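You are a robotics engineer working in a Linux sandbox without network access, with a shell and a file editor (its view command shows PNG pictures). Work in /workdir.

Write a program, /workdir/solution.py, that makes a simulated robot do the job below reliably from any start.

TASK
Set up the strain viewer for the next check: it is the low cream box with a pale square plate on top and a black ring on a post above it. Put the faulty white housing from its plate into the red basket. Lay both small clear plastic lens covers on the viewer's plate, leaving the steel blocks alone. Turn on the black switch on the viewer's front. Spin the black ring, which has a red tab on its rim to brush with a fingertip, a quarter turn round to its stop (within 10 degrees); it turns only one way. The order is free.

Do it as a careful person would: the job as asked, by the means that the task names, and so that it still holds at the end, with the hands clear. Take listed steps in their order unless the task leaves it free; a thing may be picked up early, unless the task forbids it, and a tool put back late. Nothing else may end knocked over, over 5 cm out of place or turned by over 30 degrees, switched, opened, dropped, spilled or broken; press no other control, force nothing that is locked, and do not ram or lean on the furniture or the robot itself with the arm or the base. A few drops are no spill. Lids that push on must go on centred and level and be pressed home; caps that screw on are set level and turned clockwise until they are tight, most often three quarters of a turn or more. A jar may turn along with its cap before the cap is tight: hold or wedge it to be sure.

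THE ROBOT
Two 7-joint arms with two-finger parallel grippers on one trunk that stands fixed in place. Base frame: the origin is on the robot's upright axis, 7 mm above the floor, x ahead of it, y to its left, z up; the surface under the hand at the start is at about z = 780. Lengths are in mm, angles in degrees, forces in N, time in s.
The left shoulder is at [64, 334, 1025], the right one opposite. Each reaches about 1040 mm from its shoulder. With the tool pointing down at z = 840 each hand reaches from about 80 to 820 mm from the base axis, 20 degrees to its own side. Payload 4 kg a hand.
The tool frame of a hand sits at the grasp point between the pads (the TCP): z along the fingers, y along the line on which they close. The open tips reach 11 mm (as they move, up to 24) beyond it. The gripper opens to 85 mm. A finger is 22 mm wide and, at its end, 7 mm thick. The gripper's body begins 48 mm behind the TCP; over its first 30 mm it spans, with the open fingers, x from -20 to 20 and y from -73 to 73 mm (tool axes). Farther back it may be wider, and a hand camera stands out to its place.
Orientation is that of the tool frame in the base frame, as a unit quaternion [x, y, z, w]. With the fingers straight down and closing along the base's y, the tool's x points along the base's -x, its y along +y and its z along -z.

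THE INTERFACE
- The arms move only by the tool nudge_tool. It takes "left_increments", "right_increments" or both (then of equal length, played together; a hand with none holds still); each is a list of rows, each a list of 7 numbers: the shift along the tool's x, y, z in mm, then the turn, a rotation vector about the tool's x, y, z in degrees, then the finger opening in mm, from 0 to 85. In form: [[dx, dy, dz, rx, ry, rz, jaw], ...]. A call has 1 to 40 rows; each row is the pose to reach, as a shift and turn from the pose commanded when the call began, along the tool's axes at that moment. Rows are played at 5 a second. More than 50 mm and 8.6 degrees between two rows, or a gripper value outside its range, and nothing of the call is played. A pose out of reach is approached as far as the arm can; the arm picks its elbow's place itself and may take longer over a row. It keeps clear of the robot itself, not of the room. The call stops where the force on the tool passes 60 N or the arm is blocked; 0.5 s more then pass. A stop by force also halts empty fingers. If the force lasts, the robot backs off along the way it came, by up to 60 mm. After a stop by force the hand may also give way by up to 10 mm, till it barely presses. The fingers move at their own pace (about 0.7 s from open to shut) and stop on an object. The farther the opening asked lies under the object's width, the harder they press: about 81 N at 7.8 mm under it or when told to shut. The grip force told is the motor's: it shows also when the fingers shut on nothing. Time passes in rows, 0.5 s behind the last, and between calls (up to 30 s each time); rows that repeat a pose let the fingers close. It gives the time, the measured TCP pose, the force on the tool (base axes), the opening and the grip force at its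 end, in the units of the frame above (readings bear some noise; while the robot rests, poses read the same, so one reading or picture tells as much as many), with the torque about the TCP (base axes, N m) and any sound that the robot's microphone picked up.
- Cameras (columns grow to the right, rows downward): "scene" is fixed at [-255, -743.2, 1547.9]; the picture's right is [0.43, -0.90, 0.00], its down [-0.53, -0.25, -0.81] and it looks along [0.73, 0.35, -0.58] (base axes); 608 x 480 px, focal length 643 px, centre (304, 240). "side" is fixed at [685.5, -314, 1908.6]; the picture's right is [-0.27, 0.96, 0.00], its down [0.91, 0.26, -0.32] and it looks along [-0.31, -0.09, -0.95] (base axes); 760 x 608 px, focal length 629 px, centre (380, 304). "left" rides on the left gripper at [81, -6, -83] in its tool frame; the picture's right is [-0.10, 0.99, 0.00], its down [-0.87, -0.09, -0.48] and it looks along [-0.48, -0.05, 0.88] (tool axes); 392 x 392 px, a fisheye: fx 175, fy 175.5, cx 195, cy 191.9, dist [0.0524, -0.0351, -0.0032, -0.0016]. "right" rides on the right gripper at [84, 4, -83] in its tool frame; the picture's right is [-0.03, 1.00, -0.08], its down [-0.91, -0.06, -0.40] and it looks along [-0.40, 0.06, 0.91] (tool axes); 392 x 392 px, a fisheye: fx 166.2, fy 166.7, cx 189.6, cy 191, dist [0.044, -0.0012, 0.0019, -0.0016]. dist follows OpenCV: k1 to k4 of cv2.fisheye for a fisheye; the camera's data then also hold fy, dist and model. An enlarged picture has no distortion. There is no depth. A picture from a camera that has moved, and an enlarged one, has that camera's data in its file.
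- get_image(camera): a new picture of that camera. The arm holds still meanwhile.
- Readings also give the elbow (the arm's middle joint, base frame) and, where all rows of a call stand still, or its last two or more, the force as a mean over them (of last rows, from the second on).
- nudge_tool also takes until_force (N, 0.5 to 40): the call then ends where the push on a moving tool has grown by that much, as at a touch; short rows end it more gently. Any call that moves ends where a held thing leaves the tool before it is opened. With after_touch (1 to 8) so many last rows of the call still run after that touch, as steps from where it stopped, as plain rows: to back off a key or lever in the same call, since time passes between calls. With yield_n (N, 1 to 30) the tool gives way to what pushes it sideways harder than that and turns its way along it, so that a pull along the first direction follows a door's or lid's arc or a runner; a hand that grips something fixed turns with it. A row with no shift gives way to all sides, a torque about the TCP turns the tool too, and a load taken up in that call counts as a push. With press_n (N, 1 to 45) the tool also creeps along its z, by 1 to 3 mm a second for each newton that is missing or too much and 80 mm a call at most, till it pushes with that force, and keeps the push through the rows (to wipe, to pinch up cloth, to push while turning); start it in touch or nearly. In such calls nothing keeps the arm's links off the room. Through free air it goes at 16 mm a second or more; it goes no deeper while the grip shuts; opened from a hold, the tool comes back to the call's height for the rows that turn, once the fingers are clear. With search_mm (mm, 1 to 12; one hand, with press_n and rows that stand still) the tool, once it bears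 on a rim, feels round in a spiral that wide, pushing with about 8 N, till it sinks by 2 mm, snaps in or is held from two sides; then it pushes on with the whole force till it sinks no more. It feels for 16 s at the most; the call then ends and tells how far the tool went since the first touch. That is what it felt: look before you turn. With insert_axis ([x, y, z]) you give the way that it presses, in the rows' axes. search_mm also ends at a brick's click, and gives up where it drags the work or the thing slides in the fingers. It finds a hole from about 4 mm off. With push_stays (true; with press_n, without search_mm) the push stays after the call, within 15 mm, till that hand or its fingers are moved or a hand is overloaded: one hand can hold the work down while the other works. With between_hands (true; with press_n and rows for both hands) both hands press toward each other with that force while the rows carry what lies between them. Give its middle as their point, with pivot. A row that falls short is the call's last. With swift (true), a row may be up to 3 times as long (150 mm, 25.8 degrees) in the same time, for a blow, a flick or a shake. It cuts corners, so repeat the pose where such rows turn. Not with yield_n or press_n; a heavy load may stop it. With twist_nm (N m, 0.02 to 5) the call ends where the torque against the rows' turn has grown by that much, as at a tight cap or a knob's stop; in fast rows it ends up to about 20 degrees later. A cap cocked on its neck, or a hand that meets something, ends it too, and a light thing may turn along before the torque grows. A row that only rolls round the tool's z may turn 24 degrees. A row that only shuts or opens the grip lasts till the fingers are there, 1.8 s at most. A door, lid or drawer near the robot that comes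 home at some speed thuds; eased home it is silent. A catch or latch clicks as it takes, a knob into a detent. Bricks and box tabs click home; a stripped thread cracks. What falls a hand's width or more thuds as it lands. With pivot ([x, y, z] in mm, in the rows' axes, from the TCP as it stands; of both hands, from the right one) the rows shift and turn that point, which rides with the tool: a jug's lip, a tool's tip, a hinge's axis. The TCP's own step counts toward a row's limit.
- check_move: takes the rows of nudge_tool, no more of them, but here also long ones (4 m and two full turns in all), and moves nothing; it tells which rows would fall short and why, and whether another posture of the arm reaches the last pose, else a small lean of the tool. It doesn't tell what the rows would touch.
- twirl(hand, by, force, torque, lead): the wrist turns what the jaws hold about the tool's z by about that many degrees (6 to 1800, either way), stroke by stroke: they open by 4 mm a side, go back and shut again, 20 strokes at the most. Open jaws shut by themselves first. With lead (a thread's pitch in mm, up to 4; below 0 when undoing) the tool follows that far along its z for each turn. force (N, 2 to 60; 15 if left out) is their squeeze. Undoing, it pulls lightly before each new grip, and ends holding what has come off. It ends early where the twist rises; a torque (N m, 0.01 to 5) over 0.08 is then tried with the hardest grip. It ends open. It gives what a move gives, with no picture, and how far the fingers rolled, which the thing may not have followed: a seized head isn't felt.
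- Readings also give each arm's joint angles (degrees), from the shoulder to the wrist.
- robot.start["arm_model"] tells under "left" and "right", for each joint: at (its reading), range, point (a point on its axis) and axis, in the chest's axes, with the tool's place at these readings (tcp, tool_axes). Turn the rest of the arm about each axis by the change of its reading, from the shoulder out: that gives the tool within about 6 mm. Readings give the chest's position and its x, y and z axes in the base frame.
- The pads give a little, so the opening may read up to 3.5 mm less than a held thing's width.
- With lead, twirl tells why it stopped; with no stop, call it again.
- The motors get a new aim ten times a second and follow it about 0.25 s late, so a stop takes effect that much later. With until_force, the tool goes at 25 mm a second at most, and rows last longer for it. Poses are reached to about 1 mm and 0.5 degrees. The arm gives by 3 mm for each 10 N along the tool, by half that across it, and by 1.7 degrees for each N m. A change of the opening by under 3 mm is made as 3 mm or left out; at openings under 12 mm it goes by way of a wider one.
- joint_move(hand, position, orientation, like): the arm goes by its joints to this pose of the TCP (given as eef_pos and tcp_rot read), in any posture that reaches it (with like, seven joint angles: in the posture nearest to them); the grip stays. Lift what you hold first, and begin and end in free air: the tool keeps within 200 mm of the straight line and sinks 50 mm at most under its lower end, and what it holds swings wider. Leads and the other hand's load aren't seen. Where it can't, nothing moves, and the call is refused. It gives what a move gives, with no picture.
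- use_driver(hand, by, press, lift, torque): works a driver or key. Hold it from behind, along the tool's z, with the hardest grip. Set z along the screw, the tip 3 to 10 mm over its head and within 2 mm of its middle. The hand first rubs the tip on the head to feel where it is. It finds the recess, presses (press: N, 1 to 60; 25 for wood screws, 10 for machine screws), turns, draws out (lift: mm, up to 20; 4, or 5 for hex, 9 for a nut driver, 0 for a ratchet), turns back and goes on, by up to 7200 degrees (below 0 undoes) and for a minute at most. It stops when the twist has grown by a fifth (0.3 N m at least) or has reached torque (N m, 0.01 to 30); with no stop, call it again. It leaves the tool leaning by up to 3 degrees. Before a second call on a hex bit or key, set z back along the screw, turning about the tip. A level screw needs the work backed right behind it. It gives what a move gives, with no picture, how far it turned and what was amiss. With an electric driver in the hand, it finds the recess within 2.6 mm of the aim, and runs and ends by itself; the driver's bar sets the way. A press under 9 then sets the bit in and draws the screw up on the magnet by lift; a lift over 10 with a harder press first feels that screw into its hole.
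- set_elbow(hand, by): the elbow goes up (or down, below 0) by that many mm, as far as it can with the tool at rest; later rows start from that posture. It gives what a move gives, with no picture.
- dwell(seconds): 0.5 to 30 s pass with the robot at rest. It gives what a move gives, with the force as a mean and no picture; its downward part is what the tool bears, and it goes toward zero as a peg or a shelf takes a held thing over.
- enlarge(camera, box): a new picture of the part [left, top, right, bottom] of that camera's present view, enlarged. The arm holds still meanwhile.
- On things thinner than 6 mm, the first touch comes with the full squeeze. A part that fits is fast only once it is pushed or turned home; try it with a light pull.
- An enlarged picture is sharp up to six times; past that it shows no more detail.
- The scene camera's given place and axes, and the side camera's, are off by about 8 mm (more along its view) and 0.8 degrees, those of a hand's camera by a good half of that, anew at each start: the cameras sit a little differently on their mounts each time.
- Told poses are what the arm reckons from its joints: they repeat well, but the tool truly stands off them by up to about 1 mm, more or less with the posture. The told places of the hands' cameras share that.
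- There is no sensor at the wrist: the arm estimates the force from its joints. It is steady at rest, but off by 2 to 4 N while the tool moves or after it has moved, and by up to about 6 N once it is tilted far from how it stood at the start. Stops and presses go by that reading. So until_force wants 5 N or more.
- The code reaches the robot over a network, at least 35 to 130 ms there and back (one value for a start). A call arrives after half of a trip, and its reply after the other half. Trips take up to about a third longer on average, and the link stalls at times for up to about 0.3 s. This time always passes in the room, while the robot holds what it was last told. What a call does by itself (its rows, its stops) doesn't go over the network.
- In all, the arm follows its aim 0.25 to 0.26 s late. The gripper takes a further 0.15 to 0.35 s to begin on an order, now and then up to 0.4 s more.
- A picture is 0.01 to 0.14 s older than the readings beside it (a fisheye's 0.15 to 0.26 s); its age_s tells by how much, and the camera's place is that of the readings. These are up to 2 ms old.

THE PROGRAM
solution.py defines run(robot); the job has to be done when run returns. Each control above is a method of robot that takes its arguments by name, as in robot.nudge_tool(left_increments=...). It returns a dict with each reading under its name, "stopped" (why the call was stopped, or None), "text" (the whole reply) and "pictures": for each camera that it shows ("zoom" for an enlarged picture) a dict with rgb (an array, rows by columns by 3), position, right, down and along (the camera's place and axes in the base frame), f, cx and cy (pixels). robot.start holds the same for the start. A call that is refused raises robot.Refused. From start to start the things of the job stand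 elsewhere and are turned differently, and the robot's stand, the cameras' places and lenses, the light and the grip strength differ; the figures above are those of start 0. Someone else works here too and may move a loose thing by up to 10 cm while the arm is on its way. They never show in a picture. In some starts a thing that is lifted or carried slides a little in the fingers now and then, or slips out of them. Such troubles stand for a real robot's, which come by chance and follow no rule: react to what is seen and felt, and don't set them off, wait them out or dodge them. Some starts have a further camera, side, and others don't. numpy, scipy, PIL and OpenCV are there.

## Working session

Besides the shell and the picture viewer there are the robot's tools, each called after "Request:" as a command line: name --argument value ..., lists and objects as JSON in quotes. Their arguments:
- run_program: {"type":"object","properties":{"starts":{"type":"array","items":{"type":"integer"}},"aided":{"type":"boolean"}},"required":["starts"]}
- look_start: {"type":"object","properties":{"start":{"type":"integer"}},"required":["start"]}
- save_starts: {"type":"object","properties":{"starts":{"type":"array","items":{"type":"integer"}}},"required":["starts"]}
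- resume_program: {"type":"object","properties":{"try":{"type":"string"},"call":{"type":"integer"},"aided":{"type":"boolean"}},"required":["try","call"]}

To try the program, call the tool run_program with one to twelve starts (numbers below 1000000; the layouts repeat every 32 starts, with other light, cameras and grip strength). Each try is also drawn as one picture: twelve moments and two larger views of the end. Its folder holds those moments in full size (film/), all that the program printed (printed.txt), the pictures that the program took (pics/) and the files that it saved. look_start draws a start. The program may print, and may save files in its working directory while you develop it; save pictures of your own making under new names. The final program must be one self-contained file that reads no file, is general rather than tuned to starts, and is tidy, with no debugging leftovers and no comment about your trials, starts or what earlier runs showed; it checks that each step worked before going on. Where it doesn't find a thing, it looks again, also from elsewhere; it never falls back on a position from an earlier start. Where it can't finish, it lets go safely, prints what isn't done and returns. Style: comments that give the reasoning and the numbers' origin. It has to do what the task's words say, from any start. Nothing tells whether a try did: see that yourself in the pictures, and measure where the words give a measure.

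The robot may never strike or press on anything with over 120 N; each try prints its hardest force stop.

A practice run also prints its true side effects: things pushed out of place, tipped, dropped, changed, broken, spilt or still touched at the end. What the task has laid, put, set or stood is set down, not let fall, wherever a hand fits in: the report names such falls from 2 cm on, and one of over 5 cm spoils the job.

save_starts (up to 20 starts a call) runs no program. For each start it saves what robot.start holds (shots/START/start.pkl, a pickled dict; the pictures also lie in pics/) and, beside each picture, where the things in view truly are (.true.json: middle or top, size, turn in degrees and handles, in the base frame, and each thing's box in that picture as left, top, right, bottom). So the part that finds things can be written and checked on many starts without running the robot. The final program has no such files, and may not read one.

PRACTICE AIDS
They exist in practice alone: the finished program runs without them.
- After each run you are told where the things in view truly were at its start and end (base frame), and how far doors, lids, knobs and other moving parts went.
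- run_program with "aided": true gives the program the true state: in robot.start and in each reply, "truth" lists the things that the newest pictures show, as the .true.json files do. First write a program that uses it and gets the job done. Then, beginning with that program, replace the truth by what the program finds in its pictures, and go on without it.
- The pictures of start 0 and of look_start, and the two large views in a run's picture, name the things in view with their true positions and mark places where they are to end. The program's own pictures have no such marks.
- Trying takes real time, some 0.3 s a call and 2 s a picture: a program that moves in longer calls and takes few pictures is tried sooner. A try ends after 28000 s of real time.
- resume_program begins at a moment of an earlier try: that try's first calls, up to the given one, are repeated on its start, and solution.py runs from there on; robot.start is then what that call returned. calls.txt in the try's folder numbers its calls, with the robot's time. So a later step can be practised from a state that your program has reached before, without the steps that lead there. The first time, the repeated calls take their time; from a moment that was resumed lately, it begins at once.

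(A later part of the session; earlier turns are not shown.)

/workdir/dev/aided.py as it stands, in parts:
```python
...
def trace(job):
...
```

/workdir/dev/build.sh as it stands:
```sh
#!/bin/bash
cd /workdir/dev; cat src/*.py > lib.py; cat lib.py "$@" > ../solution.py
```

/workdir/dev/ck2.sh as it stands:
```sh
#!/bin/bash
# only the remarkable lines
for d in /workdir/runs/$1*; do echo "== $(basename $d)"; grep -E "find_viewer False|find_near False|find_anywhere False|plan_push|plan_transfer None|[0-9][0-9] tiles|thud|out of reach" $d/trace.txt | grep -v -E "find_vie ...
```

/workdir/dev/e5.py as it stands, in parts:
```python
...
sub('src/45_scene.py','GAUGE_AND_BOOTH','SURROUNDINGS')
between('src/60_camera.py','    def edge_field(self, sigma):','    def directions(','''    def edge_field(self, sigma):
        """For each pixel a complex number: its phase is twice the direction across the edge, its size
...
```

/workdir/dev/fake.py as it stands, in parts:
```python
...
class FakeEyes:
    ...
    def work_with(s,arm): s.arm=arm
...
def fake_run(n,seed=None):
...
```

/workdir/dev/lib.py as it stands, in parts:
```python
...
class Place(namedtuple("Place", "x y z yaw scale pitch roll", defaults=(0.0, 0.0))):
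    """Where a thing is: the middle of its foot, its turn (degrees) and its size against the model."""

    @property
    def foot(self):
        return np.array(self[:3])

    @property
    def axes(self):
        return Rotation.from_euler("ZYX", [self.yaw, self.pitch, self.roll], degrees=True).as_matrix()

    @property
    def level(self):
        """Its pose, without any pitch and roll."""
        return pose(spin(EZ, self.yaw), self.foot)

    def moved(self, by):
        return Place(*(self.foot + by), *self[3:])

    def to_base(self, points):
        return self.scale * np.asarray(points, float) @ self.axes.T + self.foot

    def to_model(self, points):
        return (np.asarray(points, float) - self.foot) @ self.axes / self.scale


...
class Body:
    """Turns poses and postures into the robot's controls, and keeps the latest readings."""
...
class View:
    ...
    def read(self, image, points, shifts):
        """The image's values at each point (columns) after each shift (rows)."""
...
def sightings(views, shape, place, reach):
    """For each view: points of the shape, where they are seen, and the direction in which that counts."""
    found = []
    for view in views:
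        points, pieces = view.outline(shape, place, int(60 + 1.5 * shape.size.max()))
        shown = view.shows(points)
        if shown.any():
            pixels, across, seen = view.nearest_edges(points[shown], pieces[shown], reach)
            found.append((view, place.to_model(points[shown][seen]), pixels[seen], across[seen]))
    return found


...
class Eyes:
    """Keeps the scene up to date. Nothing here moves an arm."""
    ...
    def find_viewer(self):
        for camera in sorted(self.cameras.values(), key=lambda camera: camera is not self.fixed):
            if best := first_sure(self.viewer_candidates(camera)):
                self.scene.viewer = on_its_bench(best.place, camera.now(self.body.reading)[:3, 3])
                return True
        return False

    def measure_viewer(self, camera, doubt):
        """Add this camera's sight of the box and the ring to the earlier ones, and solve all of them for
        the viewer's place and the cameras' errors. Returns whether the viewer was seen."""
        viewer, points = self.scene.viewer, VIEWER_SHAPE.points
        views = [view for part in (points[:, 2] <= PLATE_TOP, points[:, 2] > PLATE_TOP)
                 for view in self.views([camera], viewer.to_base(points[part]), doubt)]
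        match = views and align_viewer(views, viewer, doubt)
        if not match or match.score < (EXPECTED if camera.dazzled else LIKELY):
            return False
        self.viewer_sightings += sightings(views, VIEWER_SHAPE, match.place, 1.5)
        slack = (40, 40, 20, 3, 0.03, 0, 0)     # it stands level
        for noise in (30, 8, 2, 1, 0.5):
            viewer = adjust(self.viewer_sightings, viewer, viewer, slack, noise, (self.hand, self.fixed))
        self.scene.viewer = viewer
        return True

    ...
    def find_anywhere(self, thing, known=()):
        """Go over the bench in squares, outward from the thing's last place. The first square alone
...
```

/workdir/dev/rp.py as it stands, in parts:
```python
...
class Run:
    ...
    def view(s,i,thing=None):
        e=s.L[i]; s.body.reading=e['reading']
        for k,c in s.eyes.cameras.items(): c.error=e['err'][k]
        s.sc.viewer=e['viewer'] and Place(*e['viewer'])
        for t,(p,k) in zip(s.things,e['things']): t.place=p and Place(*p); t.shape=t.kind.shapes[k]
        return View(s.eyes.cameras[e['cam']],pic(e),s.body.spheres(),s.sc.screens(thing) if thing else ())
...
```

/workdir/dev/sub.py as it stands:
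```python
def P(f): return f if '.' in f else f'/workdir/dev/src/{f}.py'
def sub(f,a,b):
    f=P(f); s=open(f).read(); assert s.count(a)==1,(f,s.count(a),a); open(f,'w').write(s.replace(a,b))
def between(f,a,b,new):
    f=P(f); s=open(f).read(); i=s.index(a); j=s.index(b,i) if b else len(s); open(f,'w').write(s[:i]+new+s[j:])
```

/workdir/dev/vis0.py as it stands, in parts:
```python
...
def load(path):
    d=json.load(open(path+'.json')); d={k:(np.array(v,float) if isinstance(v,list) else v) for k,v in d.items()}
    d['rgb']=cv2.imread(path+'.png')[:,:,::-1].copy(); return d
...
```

Request:
run_program --starts '[385,386,387,388,389,390,391,392,393,394,398,399]'

```text
start 385: the program ran to its end; ended at 345 s after 191 calls; force stops 0; side effects: none; picture: runs/038_start385/film.png
truly, at the start (base frame, mm): faulty housing middle [661.0, -592.0, 991.0], turned -99.0 degrees; reject basket middle [485.0, -177.0, 917.0], turned 176.0 degrees; sample lens cover middle [536.0, -799.0, 893.0], turned 21.0 degrees; strain viewer stage top [595.0, -549.0, 983.0], turned -88.0 degrees; dull lens cover middle [533.0, -329.0, 893.0], turned -60.0 degrees; strain viewer switch middle [473.0, -554.0, 940.0], turned to 0.0 degrees (shut 0.0, open 90.0); strain viewer filter ring middle [587.0, -549.0, 1190.0], turned to 0.0 degrees (shut 0.0, open 90.0); colour record sheet middle [397.0, 554.0, 885.0], its own corners [[307.0, 656.0, 884.0], [337.0, 432.0, 884.0], [486.0, 452.0, 884.0], [457.0, 676.0, 884.0]], 100% lying open; thickness gauge plunger middle [551.0, 43.0, 1156.0], slid to -0.0 (shut 0.0, open 49.0)
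truly, at the end (base frame, mm): faulty housing middle [483.0, -191.0, 898.0], turned -77.0 degrees; reject basket middle [485.0, -177.0, 917.0], turned 176.0 degrees; sample lens cover middle [564.0, -581.0, 992.0], turned 48.0 degrees; strain viewer stage top [595.0, -549.0, 983.0], turned -88.0 degrees; dull lens cover middle [625.0, -517.0, 992.0], turned -133.0 degrees; strain viewer switch middle [473.0, -554.0, 940.0], turned to 90.0 degrees (shut 0.0, open 90.0); strain viewer filter ring middle [590.0, -552.0, 1190.0], turned to 90.0 degrees (shut 0.0, open 90.0); colour record sheet middle [397.0, 554.0, 885.0], its own corners [[307.0, 656.0, 884.0], [337.0, 432.0, 884.0], [486.0, 452.0, 884.0], [457.0, 676.0, 884.0]], 100% lying open; thickness gauge plunger middle [551.0, 43.0, 1156.0], slid to -0.0 (shut 0.0, open 49.0)
truly, parts that move: strain viewer switch turns from 0 (shut) to 90 (open) degrees: 0 at the start, 0 to 90 on the way, 90 at the end; strain viewer filter ring turns from 0 (shut) to 90 (open) degrees: 0 at the start, 0 to 90 on the way, 90 at the end; thickness gauge plunger slides from 0 (shut) to 49 (open) mm: -0 at the start, -0 to -0 on the way, -0 at the end; test bench third drawer slides from 0 (shut) to 371 (open) mm: 0 at the start, 0 to 0 on the way, 0 at the end
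Trying again: the housing isn't seen where it was.
The strain viewer is set up.

start 386: the program ran to its end; ended at 404 s after 253 calls; force stops 0; side effects: none; picture: runs/038_start386/film.png
truly, at the start (base frame, mm): faulty housing middle [556.0, -522.0, 977.0], turned -149.0 degrees; reject basket middle [435.0, -216.0, 901.0], turned -8.0 degrees; sample lens cover middle [308.0, -772.0, 878.0], turned -54.0 degrees; strain viewer stage top [509.0, -572.0, 966.0], turned -92.0 degrees; dull lens cover middle [891.0, -401.0, 878.0], turned -144.0 degrees; strain viewer switch middle [389.0, -567.0, 924.0], turned to 0.0 degrees (shut 0.0, open 90.0); strain viewer filter ring middle [501.0, -571.0, 1170.0], turned to 0.0 degrees (shut 0.0, open 90.0); colour record sheet middle [406.0, 524.0, 870.0], its own corners [[327.0, 632.0, 869.0], [337.0, 410.0, 869.0], [485.0, 417.0, 869.0], [475.0, 639.0, 869.0]], 100% lying open; thickness gauge plunger middle [515.0, 11.0, 1137.0], slid to -0.0 (shut 0.0, open 48.0)
truly, at the end (base frame, mm): faulty housing middle [489.0, -220.0, 883.0], turned 141.0 degrees; reject basket middle [436.0, -216.0, 901.0], turned -8.0 degrees; sample lens cover middle [477.0, -601.0, 975.0], turned -48.0 degrees; strain viewer stage top [509.0, -572.0, 966.0], turned -92.0 degrees; dull lens cover middle [541.0, -543.0, 975.0], turned 148.0 degrees; strain viewer switch middle [389.0, -567.0, 924.0], turned to 90.0 degrees (shut 0.0, open 90.0); strain viewer filter ring middle [504.0, -574.0, 1170.0], turned to 90.0 degrees (shut 0.0, open 90.0); colour record sheet middle [406.0, 524.0, 870.0], its own corners [[327.0, 632.0, 869.0], [337.0, 410.0, 869.0], [485.0, 417.0, 869.0], [475.0, 639.0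, 869.0]], 100% lying open; thickness gauge plunger middle [515.0, 11.0, 1137.0], slid to -0.0 (shut 0.0, open 48.0)
truly, parts that move: strain viewer switch turns from 0 (shut) to 90 (open) degrees: 0 at the start, 0 to 90 on the way, 90 at the end; strain viewer filter ring turns from 0 (shut) to 90 (open) degrees: 0 at the start, 0 to 90 on the way, 90 at the end; thickness gauge plunger slides from 0 (shut) to 48 (open) mm: -0 at the start, -0 to -0 on the way, -0 at the end; test bench third drawer slides from 0 (shut) to 365 (open) mm: 0 at the start, 0 to 0 on the way, 0 at the end; light booth light selector turns from 0 (shut) to 120 (open) degrees: 0 at the start, 0 to 0 on the way, 0 at the end
Trying again: the arm was stopped on its way (stopped (right hand): the held thing left the tool; the commanded pose is now the measured one).
The strain viewer is set up.

start 387: the program ran to its end; ended at 342 s after 195 calls; force stops 0; side effects: none; picture: runs/038_start387/film.png
truly, at the start (base frame, mm): faulty housing middle [499.0, -473.0, 948.0], turned -49.0 degrees; reject basket middle [859.0, -626.0, 874.0], turned -175.0 degrees; sample lens cover middle [671.0, -264.0, 851.0], turned 17.0 degrees; strain viewer stage top [567.0, -481.0, 938.0], turned 135.0 degrees; dull lens cover middle [397.0, -626.0, 851.0], turned -111.0 degrees; strain viewer switch middle [650.0, -398.0, 896.0], turned to 0.0 degrees (shut 0.0, open 90.0); strain viewer filter ring middle [572.0, -475.0, 1136.0], turned to 0.0 degrees (shut 0.0, open 90.0); force test stand down button middle [525.0, 520.0, 924.0], slid to -0.0 (shut 0.0, open 4.0); force test stand crosshead middle [469.0, 701.0, 1176.0], slid to 0.0 (shut 0.0, open 114.0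)
truly, at the end (base frame, mm): faulty housing middle [917.0, -622.0, 856.0], turned 5.0 degrees; reject basket middle [859.0, -626.0, 874.0], turned -175.0 degrees; sample lens cover middle [568.0, -438.0, 946.0], turned 0.0 degrees; strain viewer stage top [567.0, -481.0, 938.0], turned 135.0 degrees; dull lens cover middle [567.0, -524.0, 946.0], turned -90.0 degrees; strain viewer switch middle [650.0, -398.0, 896.0], turned to 90.0 degrees (shut 0.0, open 90.0); strain viewer filter ring middle [569.0, -475.0, 1136.0], turned to 90.0 degrees (shut 0.0, open 90.0); force test stand down button middle [525.0, 520.0, 924.0], slid to -0.0 (shut 0.0, open 4.0); force test stand crosshead middle [469.0, 701.0, 1176.0], slid to 0.0 (shut 0.0, open 114.0)
truly, parts that move: strain viewer switch turns from 0 (shut) to 90 (open) degrees: 0 at the start, 0 to 90 on the way, 90 at the end; strain viewer filter ring turns from 0 (shut) to 90 (open) degrees: 0 at the start, 0 to 90 on the way, 90 at the end; force test stand down button slides from 0 (shut) to 4 (open) mm: -0 at the start, -0 to -0 on the way, -0 at the end; force test stand crosshead slides from 0 (shut) to 114 (open) mm: 0 at the start, 0 to 0 on the way, 0 at the end; test bench third drawer slides from 0 (shut) to 356 (open) mm: 0 at the start, 0 to 0 on the way, 0 at the end; thickness gauge plunger slides from 0 (shut) to 46 (open) mm: -0 at the start, -0 to -0 on the way, -0 at the end
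The strain viewer is set up.

start 388: the program ran to its end; ended at 369 s after 230 calls; force stops 0; side effects: none; picture: runs/038_start388/film.png
truly, at the start (base frame, mm): faulty housing middle [539.0, -435.0, 964.0], turned 16.0 degrees; reject basket middle [316.0, -64.0, 890.0], turned 111.0 degrees; sample lens cover middle [561.0, -668.0, 866.0], turned -132.0 degrees; strain viewer stage top [510.0, -489.0, 954.0], turned -88.0 degrees; dull lens cover middle [727.0, -273.0, 866.0], turned 48.0 degrees; strain viewer switch middle [392.0, -494.0, 912.0], turned to 0.0 degrees (shut 0.0, open 90.0); strain viewer filter ring middle [502.0, -489.0, 1154.0], turned to 0.0 degrees (shut 0.0, open 90.0); thickness gauge plunger middle [470.0, 83.0, 1122.0], slid to -0.0 (shut 0.0, open 47.0); colour record sheet middle [322.0, 578.0, 858.0], its own corners [[236.0, 678.0, 858.0], [263.0, 460.0, 858.0], [408.0, 479.0, 858.0], [381.0, 696.0, 858.0]], 100% lying open; duster middle [722.0, -98.0, 859.0], its own corners [[804.0, -2.0, 859.0], [630.0, -15.0, 859.0], [642.0, -189.0, 859.0], [816.0, -176.0, 859.0]], 100% lying open; test bench third drawer middle [421.0, -482.0, 726.0], slid to 0.0 (shut 0.0, open 359.0)
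truly, at the end (base frame, mm): faulty housing middle [278.0, -23.0, 872.0], turned 141.0 degrees; reject basket middle [316.0, -64.0, 890.0], turned 111.0 degrees; sample lens cover middle [542.0, -519.0, 962.0], turned -102.0 degrees; strain viewer stage top [510.0, -489.0, 954.0], turned -88.0 degrees; dull lens cover middle [479.0, -460.0, 962.0], turned 2.0 degrees; strain viewer switch middle [392.0, -494.0, 912.0], turned to 90.0 degrees (shut 0.0, open 90.0); strain viewer filter ring middle [505.0, -492.0, 1154.0], turned to 90.0 degrees (shut 0.0, open 90.0); thickness gauge plunger middle [470.0, 83.0, 1122.0], slid to -0.0 (shut 0.0, open 47.0); colour record sheet middle [322.0, 578.0, 858.0], its own corners [[236.0, 678.0, 858.0], [263.0, 460.0, 858.0], [408.0, 479.0, 858.0], [381.0, 696.0, 858.0]], 100% lying open
truly, parts that move: strain viewer switch turns from 0 (shut) to 90 (open) degrees: 0 at the start, 0 to 90 on the way, 90 at the end; strain viewer filter ring turns from 0 (shut) to 90 (open) degrees: 0 at the start, 0 to 90 on the way, 90 at the end; thickness gauge plunger slides from 0 (shut) to 47 (open) mm: -0 at the start, -0 to -0 on the way, -0 at the end; test bench third drawer slides from 0 (shut) to 359 (open) mm: 0 at the start, 0 to 0 on the way, 0 at the end
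The strain viewer is set up.

start 389: the program ran to its end; ended at 351 s after 199 calls; force stops 0; side effects: none; picture: runs/038_start389/film.png
truly, at the start (base frame, mm): faulty housing middle [583.0, -384.0, 869.0], turned -6.0 degrees; reject basket middle [398.0, -159.0, 801.0], turned 9.0 degrees; sample lens cover middle [443.0, -605.0, 780.0], turned 51.0 degrees; strain viewer stage top [529.0, -448.0, 860.0], turned -84.0 degrees; dull lens cover middle [877.0, -226.0, 780.0], turned -66.0 degrees; strain viewer switch middle [422.0, -460.0, 822.0], turned to 0.0 degrees (shut 0.0, open 90.0); strain viewer filter ring middle [522.0, -449.0, 1042.0], turned to 0.0 degrees (shut 0.0, open 90.0); thickness gauge plunger middle [456.0, 69.0, 1012.0], slid to -0.0 (shut 0.0, open 43.0)
truly, at the end (base frame, mm): faulty housing middle [398.0, -142.0, 785.0], turned 119.0 degrees; reject basket middle [398.0, -159.0, 801.0], turned 9.0 degrees; sample lens cover middle [505.0, -478.0, 867.0], turned 51.0 degrees; strain viewer stage top [529.0, -448.0, 860.0], turned -84.0 degrees; dull lens cover middle [555.0, -416.0, 867.0], turned 171.0 degrees; strain viewer switch middle [422.0, -460.0, 822.0], turned to 90.0 degrees (shut 0.0, open 90.0); strain viewer filter ring middle [525.0, -451.0, 1042.0], turned to 90.0 degrees (shut 0.0, open 90.0); colour record sheet middle [291.0, 510.0, 773.0], its own corners [[206.0, 595.0, 772.0], [245.0, 399.0, 772.0], [376.0, 425.0, 772.0], [337.0, 621.0, 772.0]], 100% lying open
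truly, parts that move: strain viewer switch turns from 0 (shut) to 90 (open) degrees: 0 at the start, 0 to 90 on the way, 90 at the end; strain viewer filter ring turns from 0 (shut) to 90 (open) degrees: 0 at the start, 0 to 90 on the way, 90 at the end; thickness gauge plunger slides from 0 (shut) to 43 (open) mm: -0 at the start, -0 to -0 on the way, -0 at the end; test bench third drawer slides from 0 (shut) to 327 (open) mm: 0 at the start, 0 to 0 on the way, 0 at the end
The strain viewer is set up.

start 390: the program ran to its end; ended at 317 s after 184 calls; force stops 0; side effects: none; picture: runs/038_start390/film.png
truly, at the start (base frame, mm): faulty housing middle [721.0, -526.0, 967.0], turned -101.0 degrees; reject basket middle [496.0, -287.0, 892.0], turned 14.0 degrees; sample lens cover middle [480.0, -650.0, 868.0], turned 95.0 degrees; strain viewer stage top [669.0, -545.0, 957.0], turned -84.0 degrees; dull lens cover middle [782.0, -298.0, 868.0], turned -13.0 degrees; strain viewer switch middle [550.0, -558.0, 915.0], turned to 0.0 degrees (shut 0.0, open 90.0); strain viewer filter ring middle [661.0, -546.0, 1158.0], turned to 0.0 degrees (shut 0.0, open 90.0); colour record sheet middle [405.0, 515.0, 860.0], its own corners [[311.0, 609.0, 860.0], [354.0, 393.0, 860.0], [498.0, 421.0, 860.0], [455.0, 638.0, 860.0]], 100% lying open; thickness gauge plunger middle [588.0, 28.0, 1126.0], slid to -0.0 (shut 0.0, open 47.0)
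truly, at the end (base frame, mm): faulty housing middle [496.0, -285.0, 874.0], turned -69.0 degrees; reject basket middle [496.0, -287.0, 892.0], turned 14.0 degrees; sample lens cover middle [635.0, -519.0, 965.0], turned 142.0 degrees; strain viewer stage top [669.0, -545.0, 957.0], turned -84.0 degrees; dull lens cover middle [696.0, -511.0, 965.0], turned -39.0 degrees; strain viewer switch middle [550.0, -558.0, 915.0], turned to 90.0 degrees (shut 0.0, open 90.0); strain viewer filter ring middle [664.0, -548.0, 1158.0], turned to 90.0 degrees (shut 0.0, open 90.0); colour record sheet middle [405.0, 515.0, 860.0], its own corners [[311.0, 609.0, 860.0], [354.0, 393.0, 860.0], [498.0, 421.0, 860.0], [455.0, 638.0, 860.0]], 100% lying open; thickness gauge plunger middle [588.0, 28.0, 1126.0], slid to -0.0 (shut 0.0, open 47.0)
truly, parts that move: strain viewer switch turns from 0 (shut) to 90 (open) degrees: 0 at the start, 0 to 90 on the way, 90 at the end; strain viewer filter ring turns from 0 (shut) to 90 (open) degrees: 0 at the start, 0 to 90 on the way, 90 at the end; thickness gauge plunger slides from 0 (shut) to 47 (open) mm: -0 at the start, -0 to -0 on the way, -0 at the end; test bench third drawer slides from 0 (shut) to 362 (open) mm: 0 at the start, 0 to 0 on the way, 0 at the end
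The strain viewer is set up.

start 391: the program ran to its end; ended at 492 s after 259 calls; force stops 0; side effects: none; picture: runs/038_start391/film.png
truly, at the start (base frame, mm): faulty housing middle [686.0, -536.0, 877.0], turned 136.0 degrees; reject basket middle [594.0, -269.0, 809.0], turned 31.0 degrees; sample lens cover middle [693.0, -747.0, 787.0], turned 114.0 degrees; strain viewer stage top [643.0, -584.0, 868.0], turned -86.0 degrees; dull lens cover middle [825.0, -586.0, 787.0], turned 6.0 degrees; strain viewer switch middle [535.0, -592.0, 829.0], turned to 0.0 degrees (shut 0.0, open 90.0); strain viewer filter ring middle [636.0, -584.0, 1051.0], turned to 0.0 degrees (shut 0.0, open 90.0); thickness gauge plunger middle [587.0, -62.0, 1021.0], slid to -0.0 (shut 0.0, open 43.0); light booth light selector middle [577.0, 252.0, 1209.0], turned to 0.0 degrees (shut 0.0, open 120.0)
truly, at the end (base frame, mm): faulty housing middle [597.0, -270.0, 792.0], turned 91.0 degrees; reject basket middle [594.0, -269.0, 809.0], turned 31.0 degrees; sample lens cover middle [614.0, -558.0, 875.0], turned 140.0 degrees; strain viewer stage top [643.0, -584.0, 868.0], turned -86.0 degrees; dull lens cover middle [672.0, -610.0, 875.0], turned -96.0 degrees; strain viewer switch middle [535.0, -592.0, 829.0], turned to 90.0 degrees (shut 0.0, open 90.0); strain viewer filter ring middle [638.0, -586.0, 1051.0], turned to 90.0 degrees (shut 0.0, open 90.0); light booth light selector middle [577.0, 252.0, 1209.0], turned to 0.0 degrees (shut 0.0, open 120.0); colour record sheet middle [435.0, 385.0, 780.0], its own corners [[353.0, 473.0, 780.0], [385.0, 275.0, 780.0], [517.0, 297.0, 780.0], [484.0, 494.0, 780.0]], 100% lying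 open
truly, parts that move: strain viewer switch turns from 0 (shut) to 90 (open) degrees: 0 at the start, 0 to 90 on the way, 90 at the end; strain viewer filter ring turns from 0 (shut) to 90 (open) degrees: 0 at the start, 0 to 90 on the way, 90 at the end; thickness gauge plunger slides from 0 (shut) to 43 (open) mm: -0 at the start, -0 to -0 on the way, -0 at the end; light booth light selector turns from 0 (shut) to 120 (open) degrees: 0 at the start, 0 to 0 on the way, 0 at the end; test bench third drawer slides from 0 (shut) to 328 (open) mm: 0 at the start, 0 to 0 on the way, 0 at the end
Trying again: the arm was stopped on its way (stopped (right hand): the held thing left the tool; the commanded pose is now the measured one).
The strain viewer is set up.

start 392: the program ran to its end; ended at 328 s after 190 calls; force stops 0; side effects: none; picture: runs/038_start392/film.png
truly, at the start (base frame, mm): faulty housing middle [444.0, -672.0, 958.0], turned -30.0 degrees; reject basket middle [323.0, -277.0, 883.0], turned -88.0 degrees; sample lens cover middle [278.0, -647.0, 860.0], turned 139.0 degrees; strain viewer stage top [489.0, -603.0, 947.0], turned -91.0 degrees; dull lens cover middle [850.0, -319.0, 860.0], turned -31.0 degrees; strain viewer switch middle [372.0, -602.0, 906.0], turned to 0.0 degrees (shut 0.0, open 90.0); strain viewer filter ring middle [481.0, -603.0, 1146.0], turned to 0.0 degrees (shut 0.0, open 90.0); light booth light selector middle [496.0, 309.0, 1318.0], turned to 0.0 degrees (shut 0.0, open 120.0); colour record sheet middle [355.0, 466.0, 852.0], its own corners [[274.0, 569.0, 852.0], [291.0, 352.0, 852.0], [436.0, 363.0, 852.0], [419.0, 580.0, 852.0]], 100% lying open; thickness gauge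 plunger middle [477.0, -33.0, 1114.0], slid to -0.0 (shut 0.0, open 47.0)
truly, at the end (base frame, mm): faulty housing middle [325.0, -283.0, 865.0], turned -169.0 degrees; reject basket middle [323.0, -277.0, 883.0], turned -88.0 degrees; sample lens cover middle [458.0, -634.0, 955.0], turned 134.0 degrees; strain viewer stage top [489.0, -603.0, 947.0], turned -91.0 degrees; dull lens cover middle [520.0, -575.0, 955.0], turned -106.0 degrees; strain viewer switch middle [372.0, -602.0, 906.0], turned to 90.0 degrees (shut 0.0, open 90.0); strain viewer filter ring middle [484.0, -606.0, 1146.0], turned to 90.0 degrees (shut 0.0, open 90.0); light booth light selector middle [496.0, 309.0, 1318.0], turned to 0.0 degrees (shut 0.0, open 120.0); colour record sheet middle [355.0, 466.0, 852.0], its own corners [[274.0, 569.0, 852.0], [291.0, 352.0, 852.0], [436.0, 363.0, 852.0], [419.0, 580.0, 852.0]], 100% lying open; thickness gauge plunger middle [477.0, -33.0, 1114.0], slid to -0.0 (shut 0.0, open 47.0)
truly, parts that move: strain viewer switch turns from 0 (shut) to 90 (open) degrees: 0 at the start, 0 to 90 on the way, 90 at the end; strain viewer filter ring turns from 0 (shut) to 90 (open) degrees: 0 at the start, 0 to 90 on the way, 90 at the end; light booth light selector turns from 0 (shut) to 120 (open) degrees: 0 at the start, 0 to 0 on the way, 0 at the end; thickness gauge plunger slides from 0 (shut) to 47 (open) mm: -0 at the start, -0 to -0 on the way, -0 at the end; test bench third drawer slides from 0 (shut) to 357 (open) mm: 0 at the start, 0 to 0 on the way, 0 at the end
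The strain viewer is set up.

start 393: the program ran to its end; ended at 374 s after 214 calls; force stops 0; side effects: none; picture: runs/038_start393/film.png
truly, at the start (base frame, mm): faulty housing middle [571.0, -580.0, 989.0], turned -110.0 degrees; reject basket middle [449.0, -197.0, 913.0], turned -1.0 degrees; sample lens cover middle [594.0, -769.0, 888.0], turned 62.0 degrees; strain viewer stage top [623.0, -505.0, 978.0], turned -85.0 degrees; dull lens cover middle [889.0, -331.0, 888.0], turned -160.0 degrees; strain viewer switch middle [502.0, -515.0, 936.0], turned to 0.0 degrees (shut 0.0, open 90.0); strain viewer filter ring middle [615.0, -506.0, 1184.0], turned to 0.0 degrees (shut 0.0, open 90.0); thickness gauge plunger middle [557.0, 80.0, 1150.0], slid to -0.0 (shut 0.0, open 48.0); colour record sheet middle [383.0, 581.0, 880.0], its own corners [[291.0, 679.0, 880.0], [329.0, 458.0, 880.0], [476.0, 483.0, 880.0], [438.0, 704.0, 880.0]], 100% lying open
truly, at the end (base frame, mm): faulty housing middle [448.0, -191.0, 894.0], turned -92.0 degrees; reject basket middle [449.0, -197.0, 913.0], turned -1.0 degrees; sample lens cover middle [595.0, -539.0, 987.0], turned 94.0 degrees; strain viewer stage top [623.0, -505.0, 978.0], turned -85.0 degrees; dull lens cover middle [591.0, -477.0, 987.0], turned 95.0 degrees; strain viewer switch middle [502.0, -515.0, 936.0], turned to 90.0 degrees (shut 0.0, open 90.0); strain viewer filter ring middle [618.0, -508.0, 1184.0], turned to 90.0 degrees (shut 0.0, open 90.0); thickness gauge plunger middle [557.0, 80.0, 1150.0], slid to -0.0 (shut 0.0, open 48.0); colour record sheet middle [383.0, 581.0, 880.0], its own corners [[291.0, 679.0, 880.0], [329.0, 458.0, 880.0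], [476.0, 483.0, 880.0], [438.0, 704.0, 880.0]], 100% lying open
truly, parts that move: strain viewer switch turns from 0 (shut) to 90 (open) degrees: 0 at the start, 0 to 90 on the way, 90 at the end; strain viewer filter ring turns from 0 (shut) to 90 (open) degrees: 0 at the start, 0 to 90 on the way, 90 at the end; thickness gauge plunger slides from 0 (shut) to 48 (open) mm: -0 at the start, -0 to -0 on the way, -0 at the end; test bench third drawer slides from 0 (shut) to 369 (open) mm: 0 at the start, 0 to 0 on the way, 0 at the end
Trying again: the housing isn't seen where it was.
Trying again: the arm was stopped on its way (stopped (right hand): the held thing left the tool; the commanded pose is now the measured one).
The strain viewer is set up.

start 394: the program ran to its end; ended at 314 s after 181 calls; force stops 0; side effects: none; picture: runs/038_start394/film.png
truly, at the start (base frame, mm): faulty housing middle [474.0, -502.0, 895.0], turned 116.0 degrees; reject basket middle [396.0, -274.0, 826.0], turned -86.0 degrees; sample lens cover middle [277.0, -590.0, 804.0], turned -166.0 degrees; strain viewer stage top [494.0, -562.0, 885.0], turned -89.0 degrees; dull lens cover middle [692.0, -521.0, 804.0], turned -81.0 degrees; strain viewer switch middle [385.0, -564.0, 846.0], turned to 0.0 degrees (shut 0.0, open 90.0); strain viewer filter ring middle [487.0, -562.0, 1071.0], turned to 0.0 degrees (shut 0.0, open 90.0); thickness gauge plunger middle [468.0, -31.0, 1040.0], slid to -0.0 (shut 0.0, open 43.0); light booth light selector middle [476.0, 289.0, 1231.0], turned to 0.0 degrees (shut 0.0, open 120.0)
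truly, at the end (base frame, mm): faulty housing middle [403.0, -274.0, 809.0], turned 5.0 degrees; reject basket middle [396.0, -274.0, 826.0], turned -86.0 degrees; sample lens cover middle [467.0, -590.0, 893.0], turned -149.0 degrees; strain viewer stage top [494.0, -562.0, 885.0], turned -89.0 degrees; dull lens cover middle [523.0, -534.0, 893.0], turned -104.0 degrees; strain viewer switch middle [385.0, -564.0, 846.0], turned to 90.0 degrees (shut 0.0, open 90.0); strain viewer filter ring middle [489.0, -564.0, 1071.0], turned to 90.0 degrees (shut 0.0, open 90.0); light booth light selector middle [476.0, 289.0, 1231.0], turned to 0.0 degrees (shut 0.0, open 120.0)
truly, parts that move: strain viewer switch turns from 0 (shut) to 90 (open) degrees: 0 at the start, 0 to 90 on the way, 90 at the end; strain viewer filter ring turns from 0 (shut) to 90 (open) degrees: 0 at the start, 0 to 90 on the way, 90 at the end; thickness gauge plunger slides from 0 (shut) to 43 (open) mm: -0 at the start, -0 to -0 on the way, -0 at the end; light booth light selector turns from 0 (shut) to 120 (open) degrees: 0 at the start, 0 to 0 on the way, 0 at the end; test bench third drawer slides from 0 (shut) to 333 (open) mm: 0 at the start, 0 to 0 on the way, 0 at the end
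The strain viewer is set up.

start 398: the program ran to its end; ended at 337 s after 187 calls; force stops 0; side effects: none; picture: runs/038_start398/film.png
truly, at the start (base frame, mm): faulty housing middle [528.0, -744.0, 850.0], turned 99.0 degrees; reject basket middle [420.0, -461.0, 784.0], turned 104.0 degrees; sample lens cover middle [542.0, -874.0, 764.0], turned 122.0 degrees; strain viewer stage top [524.0, -703.0, 841.0], turned -95.0 degrees; dull lens cover middle [730.0, -686.0, 764.0], turned 160.0 degrees; strain viewer switch middle [420.0, -694.0, 804.0], turned to 0.0 degrees (shut 0.0, open 90.0); strain viewer filter ring middle [517.0, -702.0, 1019.0], turned to 0.0 degrees (shut 0.0, open 90.0); light booth light selector middle [596.0, 106.0, 1172.0], turned to -0.0 degrees (shut 0.0, open 120.0); thickness gauge plunger middle [554.0, -196.0, 990.0], slid to -0.0 (shut 0.0, open 42.0)
truly, at the end (base frame, mm): faulty housing middle [420.0, -461.0, 768.0], turned 15.0 degrees; reject basket middle [420.0, -461.0, 784.0], turned 104.0 degrees; sample lens cover middle [494.0, -728.0, 849.0], turned 145.0 degrees; strain viewer stage top [524.0, -703.0, 841.0], turned -95.0 degrees; dull lens cover middle [553.0, -679.0, 849.0], turned 146.0 degrees; strain viewer switch middle [420.0, -694.0, 804.0], turned to 90.0 degrees (shut 0.0, open 90.0); strain viewer filter ring middle [519.0, -705.0, 1019.0], turned to 90.0 degrees (shut 0.0, open 90.0); light booth light selector middle [596.0, 106.0, 1172.0], turned to -0.0 degrees (shut 0.0, open 120.0); colour record sheet middle [482.0, 256.0, 757.0], its own corners [[418.0, 353.0, 756.0], [417.0, 159.0, 757.0], [546.0, 158.0, 756.0], [547.0, 352.0, 756.0]], 100%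 lying open
truly, parts that move: strain viewer switch turns from 0 (shut) to 90 (open) degrees: 0 at the start, 0 to 90 on the way, 90 at the end; strain viewer filter ring turns from 0 (shut) to 90 (open) degrees: 0 at the start, 0 to 90 on the way, 90 at the end; light booth light selector turns from 0 (shut) to 120 (open) degrees: -0 at the start, -0 to -0 on the way, -0 at the end; thickness gauge plunger slides from 0 (shut) to 42 (open) mm: -0 at the start, -0 to -0 on the way, -0 at the end; test bench third drawer slides from 0 (shut) to 318 (open) mm: 0 at the start, 0 to 0 on the way, 0 at the end
The strain viewer is set up.

start 399: the program ran to its end; ended at 393 s after 232 calls; force stops 0; side effects: none; picture: runs/038_start399/film.png
truly, at the start (base frame, mm): faulty housing middle [302.0, -669.0, 997.0], turned 30.0 degrees; reject basket middle [349.0, -941.0, 920.0], turned 10.0 degrees; sample lens cover middle [162.0, -464.0, 896.0], turned 146.0 degrees; strain viewer stage top [278.0, -725.0, 986.0], turned 96.0 degrees; dull lens cover middle [54.0, -879.0, 896.0], turned 33.0 degrees; strain viewer switch middle [399.0, -713.0, 943.0], turned to 0.0 degrees (shut 0.0, open 90.0); strain viewer filter ring middle [286.0, -725.0, 1194.0], turned to 0.0 degrees (shut 0.0, open 90.0)
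truly, at the end (base frame, mm): faulty housing middle [301.0, -973.0, 901.0], turned 40.0 degrees; reject basket middle [349.0, -941.0, 920.0], turned 10.0 degrees; sample lens cover middle [313.0, -753.0, 995.0], turned -159.0 degrees; strain viewer stage top [278.0, -725.0, 986.0], turned 96.0 degrees; dull lens cover middle [244.0, -697.0, 995.0], turned 36.0 degrees; strain viewer switch middle [399.0, -713.0, 943.0], turned to 90.0 degrees (shut 0.0, open 90.0); strain viewer filter ring middle [283.0, -722.0, 1194.0], turned to 90.0 degrees (shut 0.0, open 90.0)
truly, parts that move: strain viewer switch turns from 0 (shut) to 90 (open) degrees: 0 at the start, 0 to 90 on the way, 90 at the end; strain viewer filter ring turns from 0 (shut) to 90 (open) degrees: 0 at the start, 0 to 90 on the way, 90 at the end; test bench third drawer slides from 0 (shut) to 372 (open) mm: 0 at the start, 0 to 0 on the way, 0 at the end; thickness gauge plunger slides from 0 (shut) to 49 (open) mm: -0 at the start, -0 to -0 on the way, -0 at the end
The strain viewer is set up.
```

```bash
cd /workdir/runs; grep -h "peak MB" 038_*/trace.txt | awk '{printf $NF" "}'; echo; for s in 386 391 393; do echo "## $s"; grep -v measure_viewer 038_start$s/trace.txt | grep -B4 -A9 "left the tool" | grep -v -E "set_jaw 85|stroke" | cut -c1-125; done; cd ../dev; ./ck2.sh 038 4 | grep -B1 -v "^==" | grep -v "^--"
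```

```text
358 363 366 457 369 422 362 352 366 358 355 416 
## 386
105 #78 set_jaw 77.4 78.4  cpu 0
112 #79 confirm True hous at [42.1 48.8 91.5] yaw 214 sh 0 [0.36] cpu 0
120 #79 set_jaw 46.3 52.1  cpu 0
145 #79   ! joint_move stopped (right hand): the held thing left the tool; the commanded pose is now the measured F [0.2, 0.2
145 #79   like [ 37  30  54 104 -44  74 -54] got [ 32  34  41  94 -31  80 -23] from [ 35  36  32  87 -13  81  16]
148 #79 set_jaw 77.4 78.4  cpu 0
155 #81 find_near True hous at [-88.  327.1   3.8] yaw 157 sh 0 [0.83] cpu 1
155 #81 plan_transfer 8.7 tilt 20 w 51  cpu 2
161 #81 set_jaw 65.8 66.3  cpu 0
166 #82 confirm True hous at [-88.1 327.4   3.4] yaw 157 sh 0 [0.89] cpu 0
173 #82 set_jaw 46.3 50.8  cpu 0
## 391
77 #34 confirm True hous at [48.8 45.9 91.9] yaw 131 sh 0 [0.14, 0.63] cpu 0
85 #34 set_jaw 40.5 46.2  cpu 0
97 #35 confirm True bask at [-24.6 335.8  -0.3] yaw 27 sh 0 [0.37] cpu 0
101 #35   ! nudge_tool stopped in row 14 (right hand): the held thing left the tool; the commanded pose is now th F [1.3, 1.2
102 #35 set_jaw 70.3 69.9  cpu 0
113 #37 find_near True hous at [-29.6 336.8   3.8] yaw 137 sh 0 [0.82] cpu 1
113 #37 plan_transfer 6.0 tilt 5 w 46  cpu 3
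120 #37 set_jaw 60.7 61.0  cpu 0
126 #38 confirm True hous at [-29.7 337.1   3.6] yaw 137 sh 0 [0.7] cpu 0
133 #38 set_jaw 41.2 45.5  cpu 0
--
179 #46 set_jaw 66.0 65.9  cpu 0
183 #47 confirm True lens at [  38.  -175.4    0.6] yaw 110 sh 0 [0.61] cpu 0
190 #47 set_jaw 46.5 49.6  cpu 0
200 #47   ! joint_move stopped (right hand): the held thing left the tool; the commanded pose is now the measured F [-0.3, 0.
203 #47 set_jaw 66.0 65.9  cpu 0
210 #50 find_near True lens at [-23.4 -21.6  92.1] yaw 133 sh 0 [0.65] cpu 1
210 #50 plan_transfer 5.8 tilt 44 w 51  cpu 3
218 #50 set_jaw 66.0 65.9  cpu 0
222 #51 confirm True lens at [-23.1 -21.8  92.2] yaw 133 sh 0 [0.71] cpu 0
228 #51 set_jaw 46.5 49.6  cpu 0
237 #51   ! nudge_tool stopped in row 10 (right hand): the force on the tool changed by as much as was asked; the F [1.0, -0.
## 393
199 #60 set_jaw 62.5 62.4  cpu 0
209 #62 confirm True lens at [260.5 142.1   0.2] yaw 16 sh 0 [0.23, 0.67] cpu 0
217 #62 set_jaw 33.6 41.6  cpu 0
232 #62   ! joint_move stopped (right hand): the held thing left the tool; the commanded pose is now the measured F [2.0, 4.7
234 #62 set_jaw 62.5 62.4  cpu 0
248 #65 find_near True lens at [37.9 42.3 92.1] yaw 115 sh 0 [0.72] cpu 1
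248 #65 plan_transfer 5.2 tilt 44 w 38  cpu 3
254 #65 set_jaw 53.1 53.1  cpu 0
263 #66 confirm True lens at [37.2 42.2 92.5] yaw 116 sh 0 [0.32] cpu 0
269 #66 set_jaw 33.6 36.3  cpu 0
282 #66   ! nudge_tool stopped in row 10 (right hand): the force on the tool changed by as much as was asked; the F [1.7, 5.8
== 038_start386
38 #73 find_anywhere True lens at [-181.9 -196.7   -0. ] yaw 128 sh 0 30 tiles [0.54, 0.49, 0.45, 0.41] cpu 26
== 038_start388
34 #25 find_anywhere False   cpu 2
34 #58 find_anywhere False   cpu 2
73 #62 find_near False bask at [ 0.   0.1 91.4] yaw 358 sh 0 [0.0, 0.0] cpu 0
== 038_start391
260 #58 plan_transfer None  cpu 1
260 #58 plan_transfer None  cpu 1
260 #58 plan_push [184.3 129.5   0. ]  cpu 37
322 #63 plan_transfer None  cpu 1
== 038_start398
49 #28 plan_transfer None  cpu 1
49 #28 plan_transfer None  cpu 1
49 #28 plan_push [  0.2 -12.1  91.9]  cpu 2
== 038_start399
51 #72 find_anywhere True lens at [  80.5 -248.4    0. ] yaw 320 sh 1 48 tiles [0.48, 0.44, 0.4, 0.36] cpu 37
```

```bash
cd /workdir && python3 - <<'E'
import glob,re,numpy as np
G=[]
for f in sorted(glob.glob('/workdir/runs/0[23]*/trace.txt')):
    if 'TEST DROP' in open(f.replace('trace','printed')).read() or '036_' in f: continue
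    last=85; cur=None
    for l in open(f):
        p=l.split()
        if len(p)>4 and p[2]=='set_jaw':
            a,w=float(p[3]),float(p[4])
            if cur: cur['T']=float(p[0])-cur['t']
            cur=None
            if prev=='stroke' and a<last and w-a>1.2: cur=dict(f=f[14:26],play=round(last-a-4.5,1),over=round(w-a,1),t=float(p[0]),slip=False,kind=kind,tilt=tilt); G.append(cur)
            last=a
        elif cur and 'left the tool' in l: cur['slip']=True
        elif p[2]=='find_near': kind=p[4]
        elif p[2]=='plan_transfer' and p[3]!='None': tilt=p[5]
        if p[2]!='!': prev=p[2]
sk=lambda g:min(abs(g['play']-15),abs(g['play']-8))>.3
for k in ('hous','lens'):
  for s in (0,1):
    A=[g for g in G if sk(g)==s and g['kind']==k]; print(k,'skew',s,len(A),'slips',sum(g['slip'] for g in A),'T',np.mean([g.get('T',0) for g in A]).round(1))
for g in G:
    if g['slip']: print(g)
print(len({g['f'] for g in G}))
E
```

```text
hous skew 0 75 slips 4 T 25.9
hous skew 1 32 slips 2 T 26.2
lens skew 0 163 slips 2 T 17.3
lens skew 1 37 slips 2 T 19.7
{'f': '030_start207', 'play': 15.0, 'over': 2.8, 't': 173.0, 'slip': True, 'kind': 'lens', 'tilt': '30', 'T': 21.0}
{'f': '032_start308', 'play': 15.0, 'over': 4.8, 't': 95.0, 'slip': True, 'kind': 'hous', 'tilt': '30', 'T': 13.0}
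{'f': '033_start313', 'play': 15.0, 'over': 4.5, 't': 144.0, 'slip': True, 'kind': 'hous', 'tilt': '44', 'T': 27.0}
{'f': '033_start313', 'play': 15.0, 'over': 4.5, 't': 195.0, 'slip': True, 'kind': 'hous', 'tilt': '5', 'T': 12.0}
{'f': '033_start313', 'play': 15.0, 'over': 4.5, 't': 234.0, 'slip': True, 'kind': 'hous', 'tilt': '5', 'T': 14.0}
{'f': '033_start321', 'play': 20.8, 'over': 4.6, 't': 229.0, 'slip': True, 'kind': 'lens', 'tilt': '30', 'T': 21.0}
{'f': '038_start386', 'play': 26.6, 'over': 5.8, 't': 120.0, 'slip': True, 'kind': 'hous', 'tilt': '20', 'T': 28.0}
{'f': '038_start391', 'play': 25.3, 'over': 5.7, 't': 85.0, 'slip': True, 'kind': 'hous', 'tilt': '37', 'T': 17.0}
{'f': '038_start391', 'play': 15.0, 'over': 3.1, 't': 190.0, 'slip': True, 'kind': 'lens', 'tilt': '44', 'T': 13.0}
{'f': '038_start393', 'play': 24.4, 'over': 8.0, 't': 217.0, 'slip': True, 'kind': 'lens', 'tilt': '37', 'T': 17.0}
99
```

```bash
cd /workdir/dev && export OMP_NUM_THREADS=1 OPENBLAS_NUM_THREADS=1 && cat > mem.py <<'E'
import tracemalloc,resource,pickle,glob,sys
from PIL import Image
src=open('fake.py').read().split("if __name__")[0]; exec(src)
print('base',resource.getrusage(0).ru_maxrss//1024)
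PK={}
def watch(o,n):
    f=getattr(o,n) if o else globals()[n]
    def g(*a,**k):
        c=tracemalloc.get_traced_memory()[0]; tracemalloc.reset_peak(); r=f(*a,**k); p=tracemalloc.get_traced_memory()[1]
        PK[n]=max(PK.get(n,(0,0)),((p-c)>>20,c>>20)); return r
    setattr(o,n,g) if o else globals().__setitem__(n,g)
for n in ('align_viewer','viewer_matches','thing_matches','sightings'): watch(None,n)
for n in ('route','options'): watch(Planner,n)
d='/workdir/runs/038_start388'; L=pickle.load(open(d+'/log.pkl','rb')); pics=sorted(glob.glob(d+'/pics/*zoom*.png'))
tracemalloc.start()
class R:
    start=L['start']; i=0
    def enlarge(s,camera,box):
        e=L['log'][s.i]; p=dict(e['pic'],rgb=np.array(Image.open(pics[s.i]).convert('RGB'))); s.i+=1; return dict(pictures=dict(zoom=p))
r=R(); body=Body(r); eyes=Eyes(body); print(eyes.find_viewer(),r.i); eyes.work_with(body.arms[1])
for doubt in (70,30,20):
    body.reading={**body.reading,**L['log'][r.i]['reading']}; print(eyes.measure_viewer(eyes.hand,doubt),r.i,tracemalloc.get_traced_memory()[0]>>20)
print(eyes.measure_viewer(eyes.fixed,70),tracemalloc.get_traced_memory()[0]>>20,eyes.viewer_sightings[0][0].rgb.shape); eyes.scene.doubt=0
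print(eyes.find_anywhere(eyes.scene.basket),eyes.find_anywhere(eyes.scene.housing))
fake_run(4); print(PK,resource.getrusage(0).ru_maxrss//1024)
E
timeout 550 python3 mem.py
```

```text
base 96
True 2
True 4 12
True 6 23
True 8 34
True 55 (392, 392, 3)
0.0 0.6484871999722954
The strain viewer is set up.
  LAYOUT 4 None [(30, 51, 14), (43, -173, -134), (215, 200, 46)] h17 l6 l7 sim 215 cpu 85
{'viewer_matches': (48, 4), 'sightings': (2, 55), 'align_viewer': (16, 41), 'thing_matches': (20, 62), 'options': (14, 66), 'route': (62, 66)} 360
```

```bash
cd /workdir/dev && export OMP_NUM_THREADS=1 OPENBLAS_NUM_THREADS=1 && python3 - <<'E'
from sub import *
sub('60_camera','''    @property
    def eye(self):''','''    def keep_geometry_only(self):
        """Free the picture's memory; it isn't needed once its edges have been read."""
        self.rgb = self.tones = self.fields = None

    @property
    def eye(self):''')
sub('70_eyes','''        slack = (40, 40, 20, 3, 0.03, 0, 0)     # it stands level
''','''        for view in views:
            view.keep_geometry_only()
        slack = (40, 40, 20, 3, 0.03, 0, 0)     # it stands level
''')
E
./build.sh; sed -i 's/^fake_run(4); //' mem.py; python3 mem.py | tail -4; rm -rf src_039; cp -r src src_039; cmp lib.py ../solution.py && tail -8 ../solution.py; python3 - <<'E'
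import ast,re,collections
s=open('/workdir/solution.py').read(); t=ast.parse(s)
use=collections.Counter(n.id for n in ast.walk(t) if isinstance(n,ast.Name) and isinstance(n.ctx,ast.Load))+collections.Counter(n.attr for n in ast.walk(t) if isinstance(n,ast.Attribute) and isinstance(n.ctx,ast.Load))
defs={n.name for n in ast.walk(t) if isinstance(n,(ast.FunctionDef,ast.ClassDef))}|{n.id for n in ast.walk(t) if isinstance(n,ast.Name) and isinstance(n.ctx,ast.Store)}|{n.attr for n in ast.walk(t) if isinstance(n,ast.Attribute) and isinstance(n.ctx,ast.Store)}|{(a.asname or a.name) for n in ast.walk(t) if isinstance(n,(ast.Import,ast.ImportFrom)) for a in n.names}
print('unused',sorted(d for d in defs if not use[d]))
for f in ast.walk(t):
    if isinstance(f,ast.FunctionDef):
        L={n.id for n in ast.walk(f) if isinstance(n,ast.Name) and isinstance(n.ctx,ast.Load)}
        S={n.id for n in ast.walk(f) if isinstance(n,ast.Name) and isinstance(n.ctx,ast.Store)}|{a.arg for a in f.args.args}
        if S-L-{'_','self'}: print(f.name,S-L)
print(max(map(len,s.split('\n'))),len(s.split('\n')),re.findall(r'.*print\(.*',s))
E
```

```text
True 2
True 4 1
True 6 1
True 8 1
            self.attempt("draw back the hand", self.withdraw)
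        undone = [what for what in done if not done[what]]
        print("Not done: " + "; ".join(undone) + "." if undone else "The strain viewer is set up.")


def run(robot):
    body = Body(robot)
    Job(body, Eyes(body)).run()
unused ['EY', '_', '__init__']
120 2164 ['                print(f"Trying again: {trouble}.")', '            print(f"Could not {what}: {trouble}.")', '        print("Not done: " + "; ".join(undone) + "." if undone else "The strain viewer is set up.")']Traceback (most recent call last):
  File "/workdir/dev/mem.py", line 23, in <module>
    print(eyes.measure_viewer(eyes.fixed,70),tracemalloc.get_traced_memory()[0]>>20,eyes.viewer_sightings[0][0].rgb.shape); eyes.scene.doubt=0
                                                                                    ^^^^^^^^^^^^^^^^^^^^^^^^^^^^^^^^^^^^^
AttributeError: 'NoneType' object has no attribute 'shape'
```

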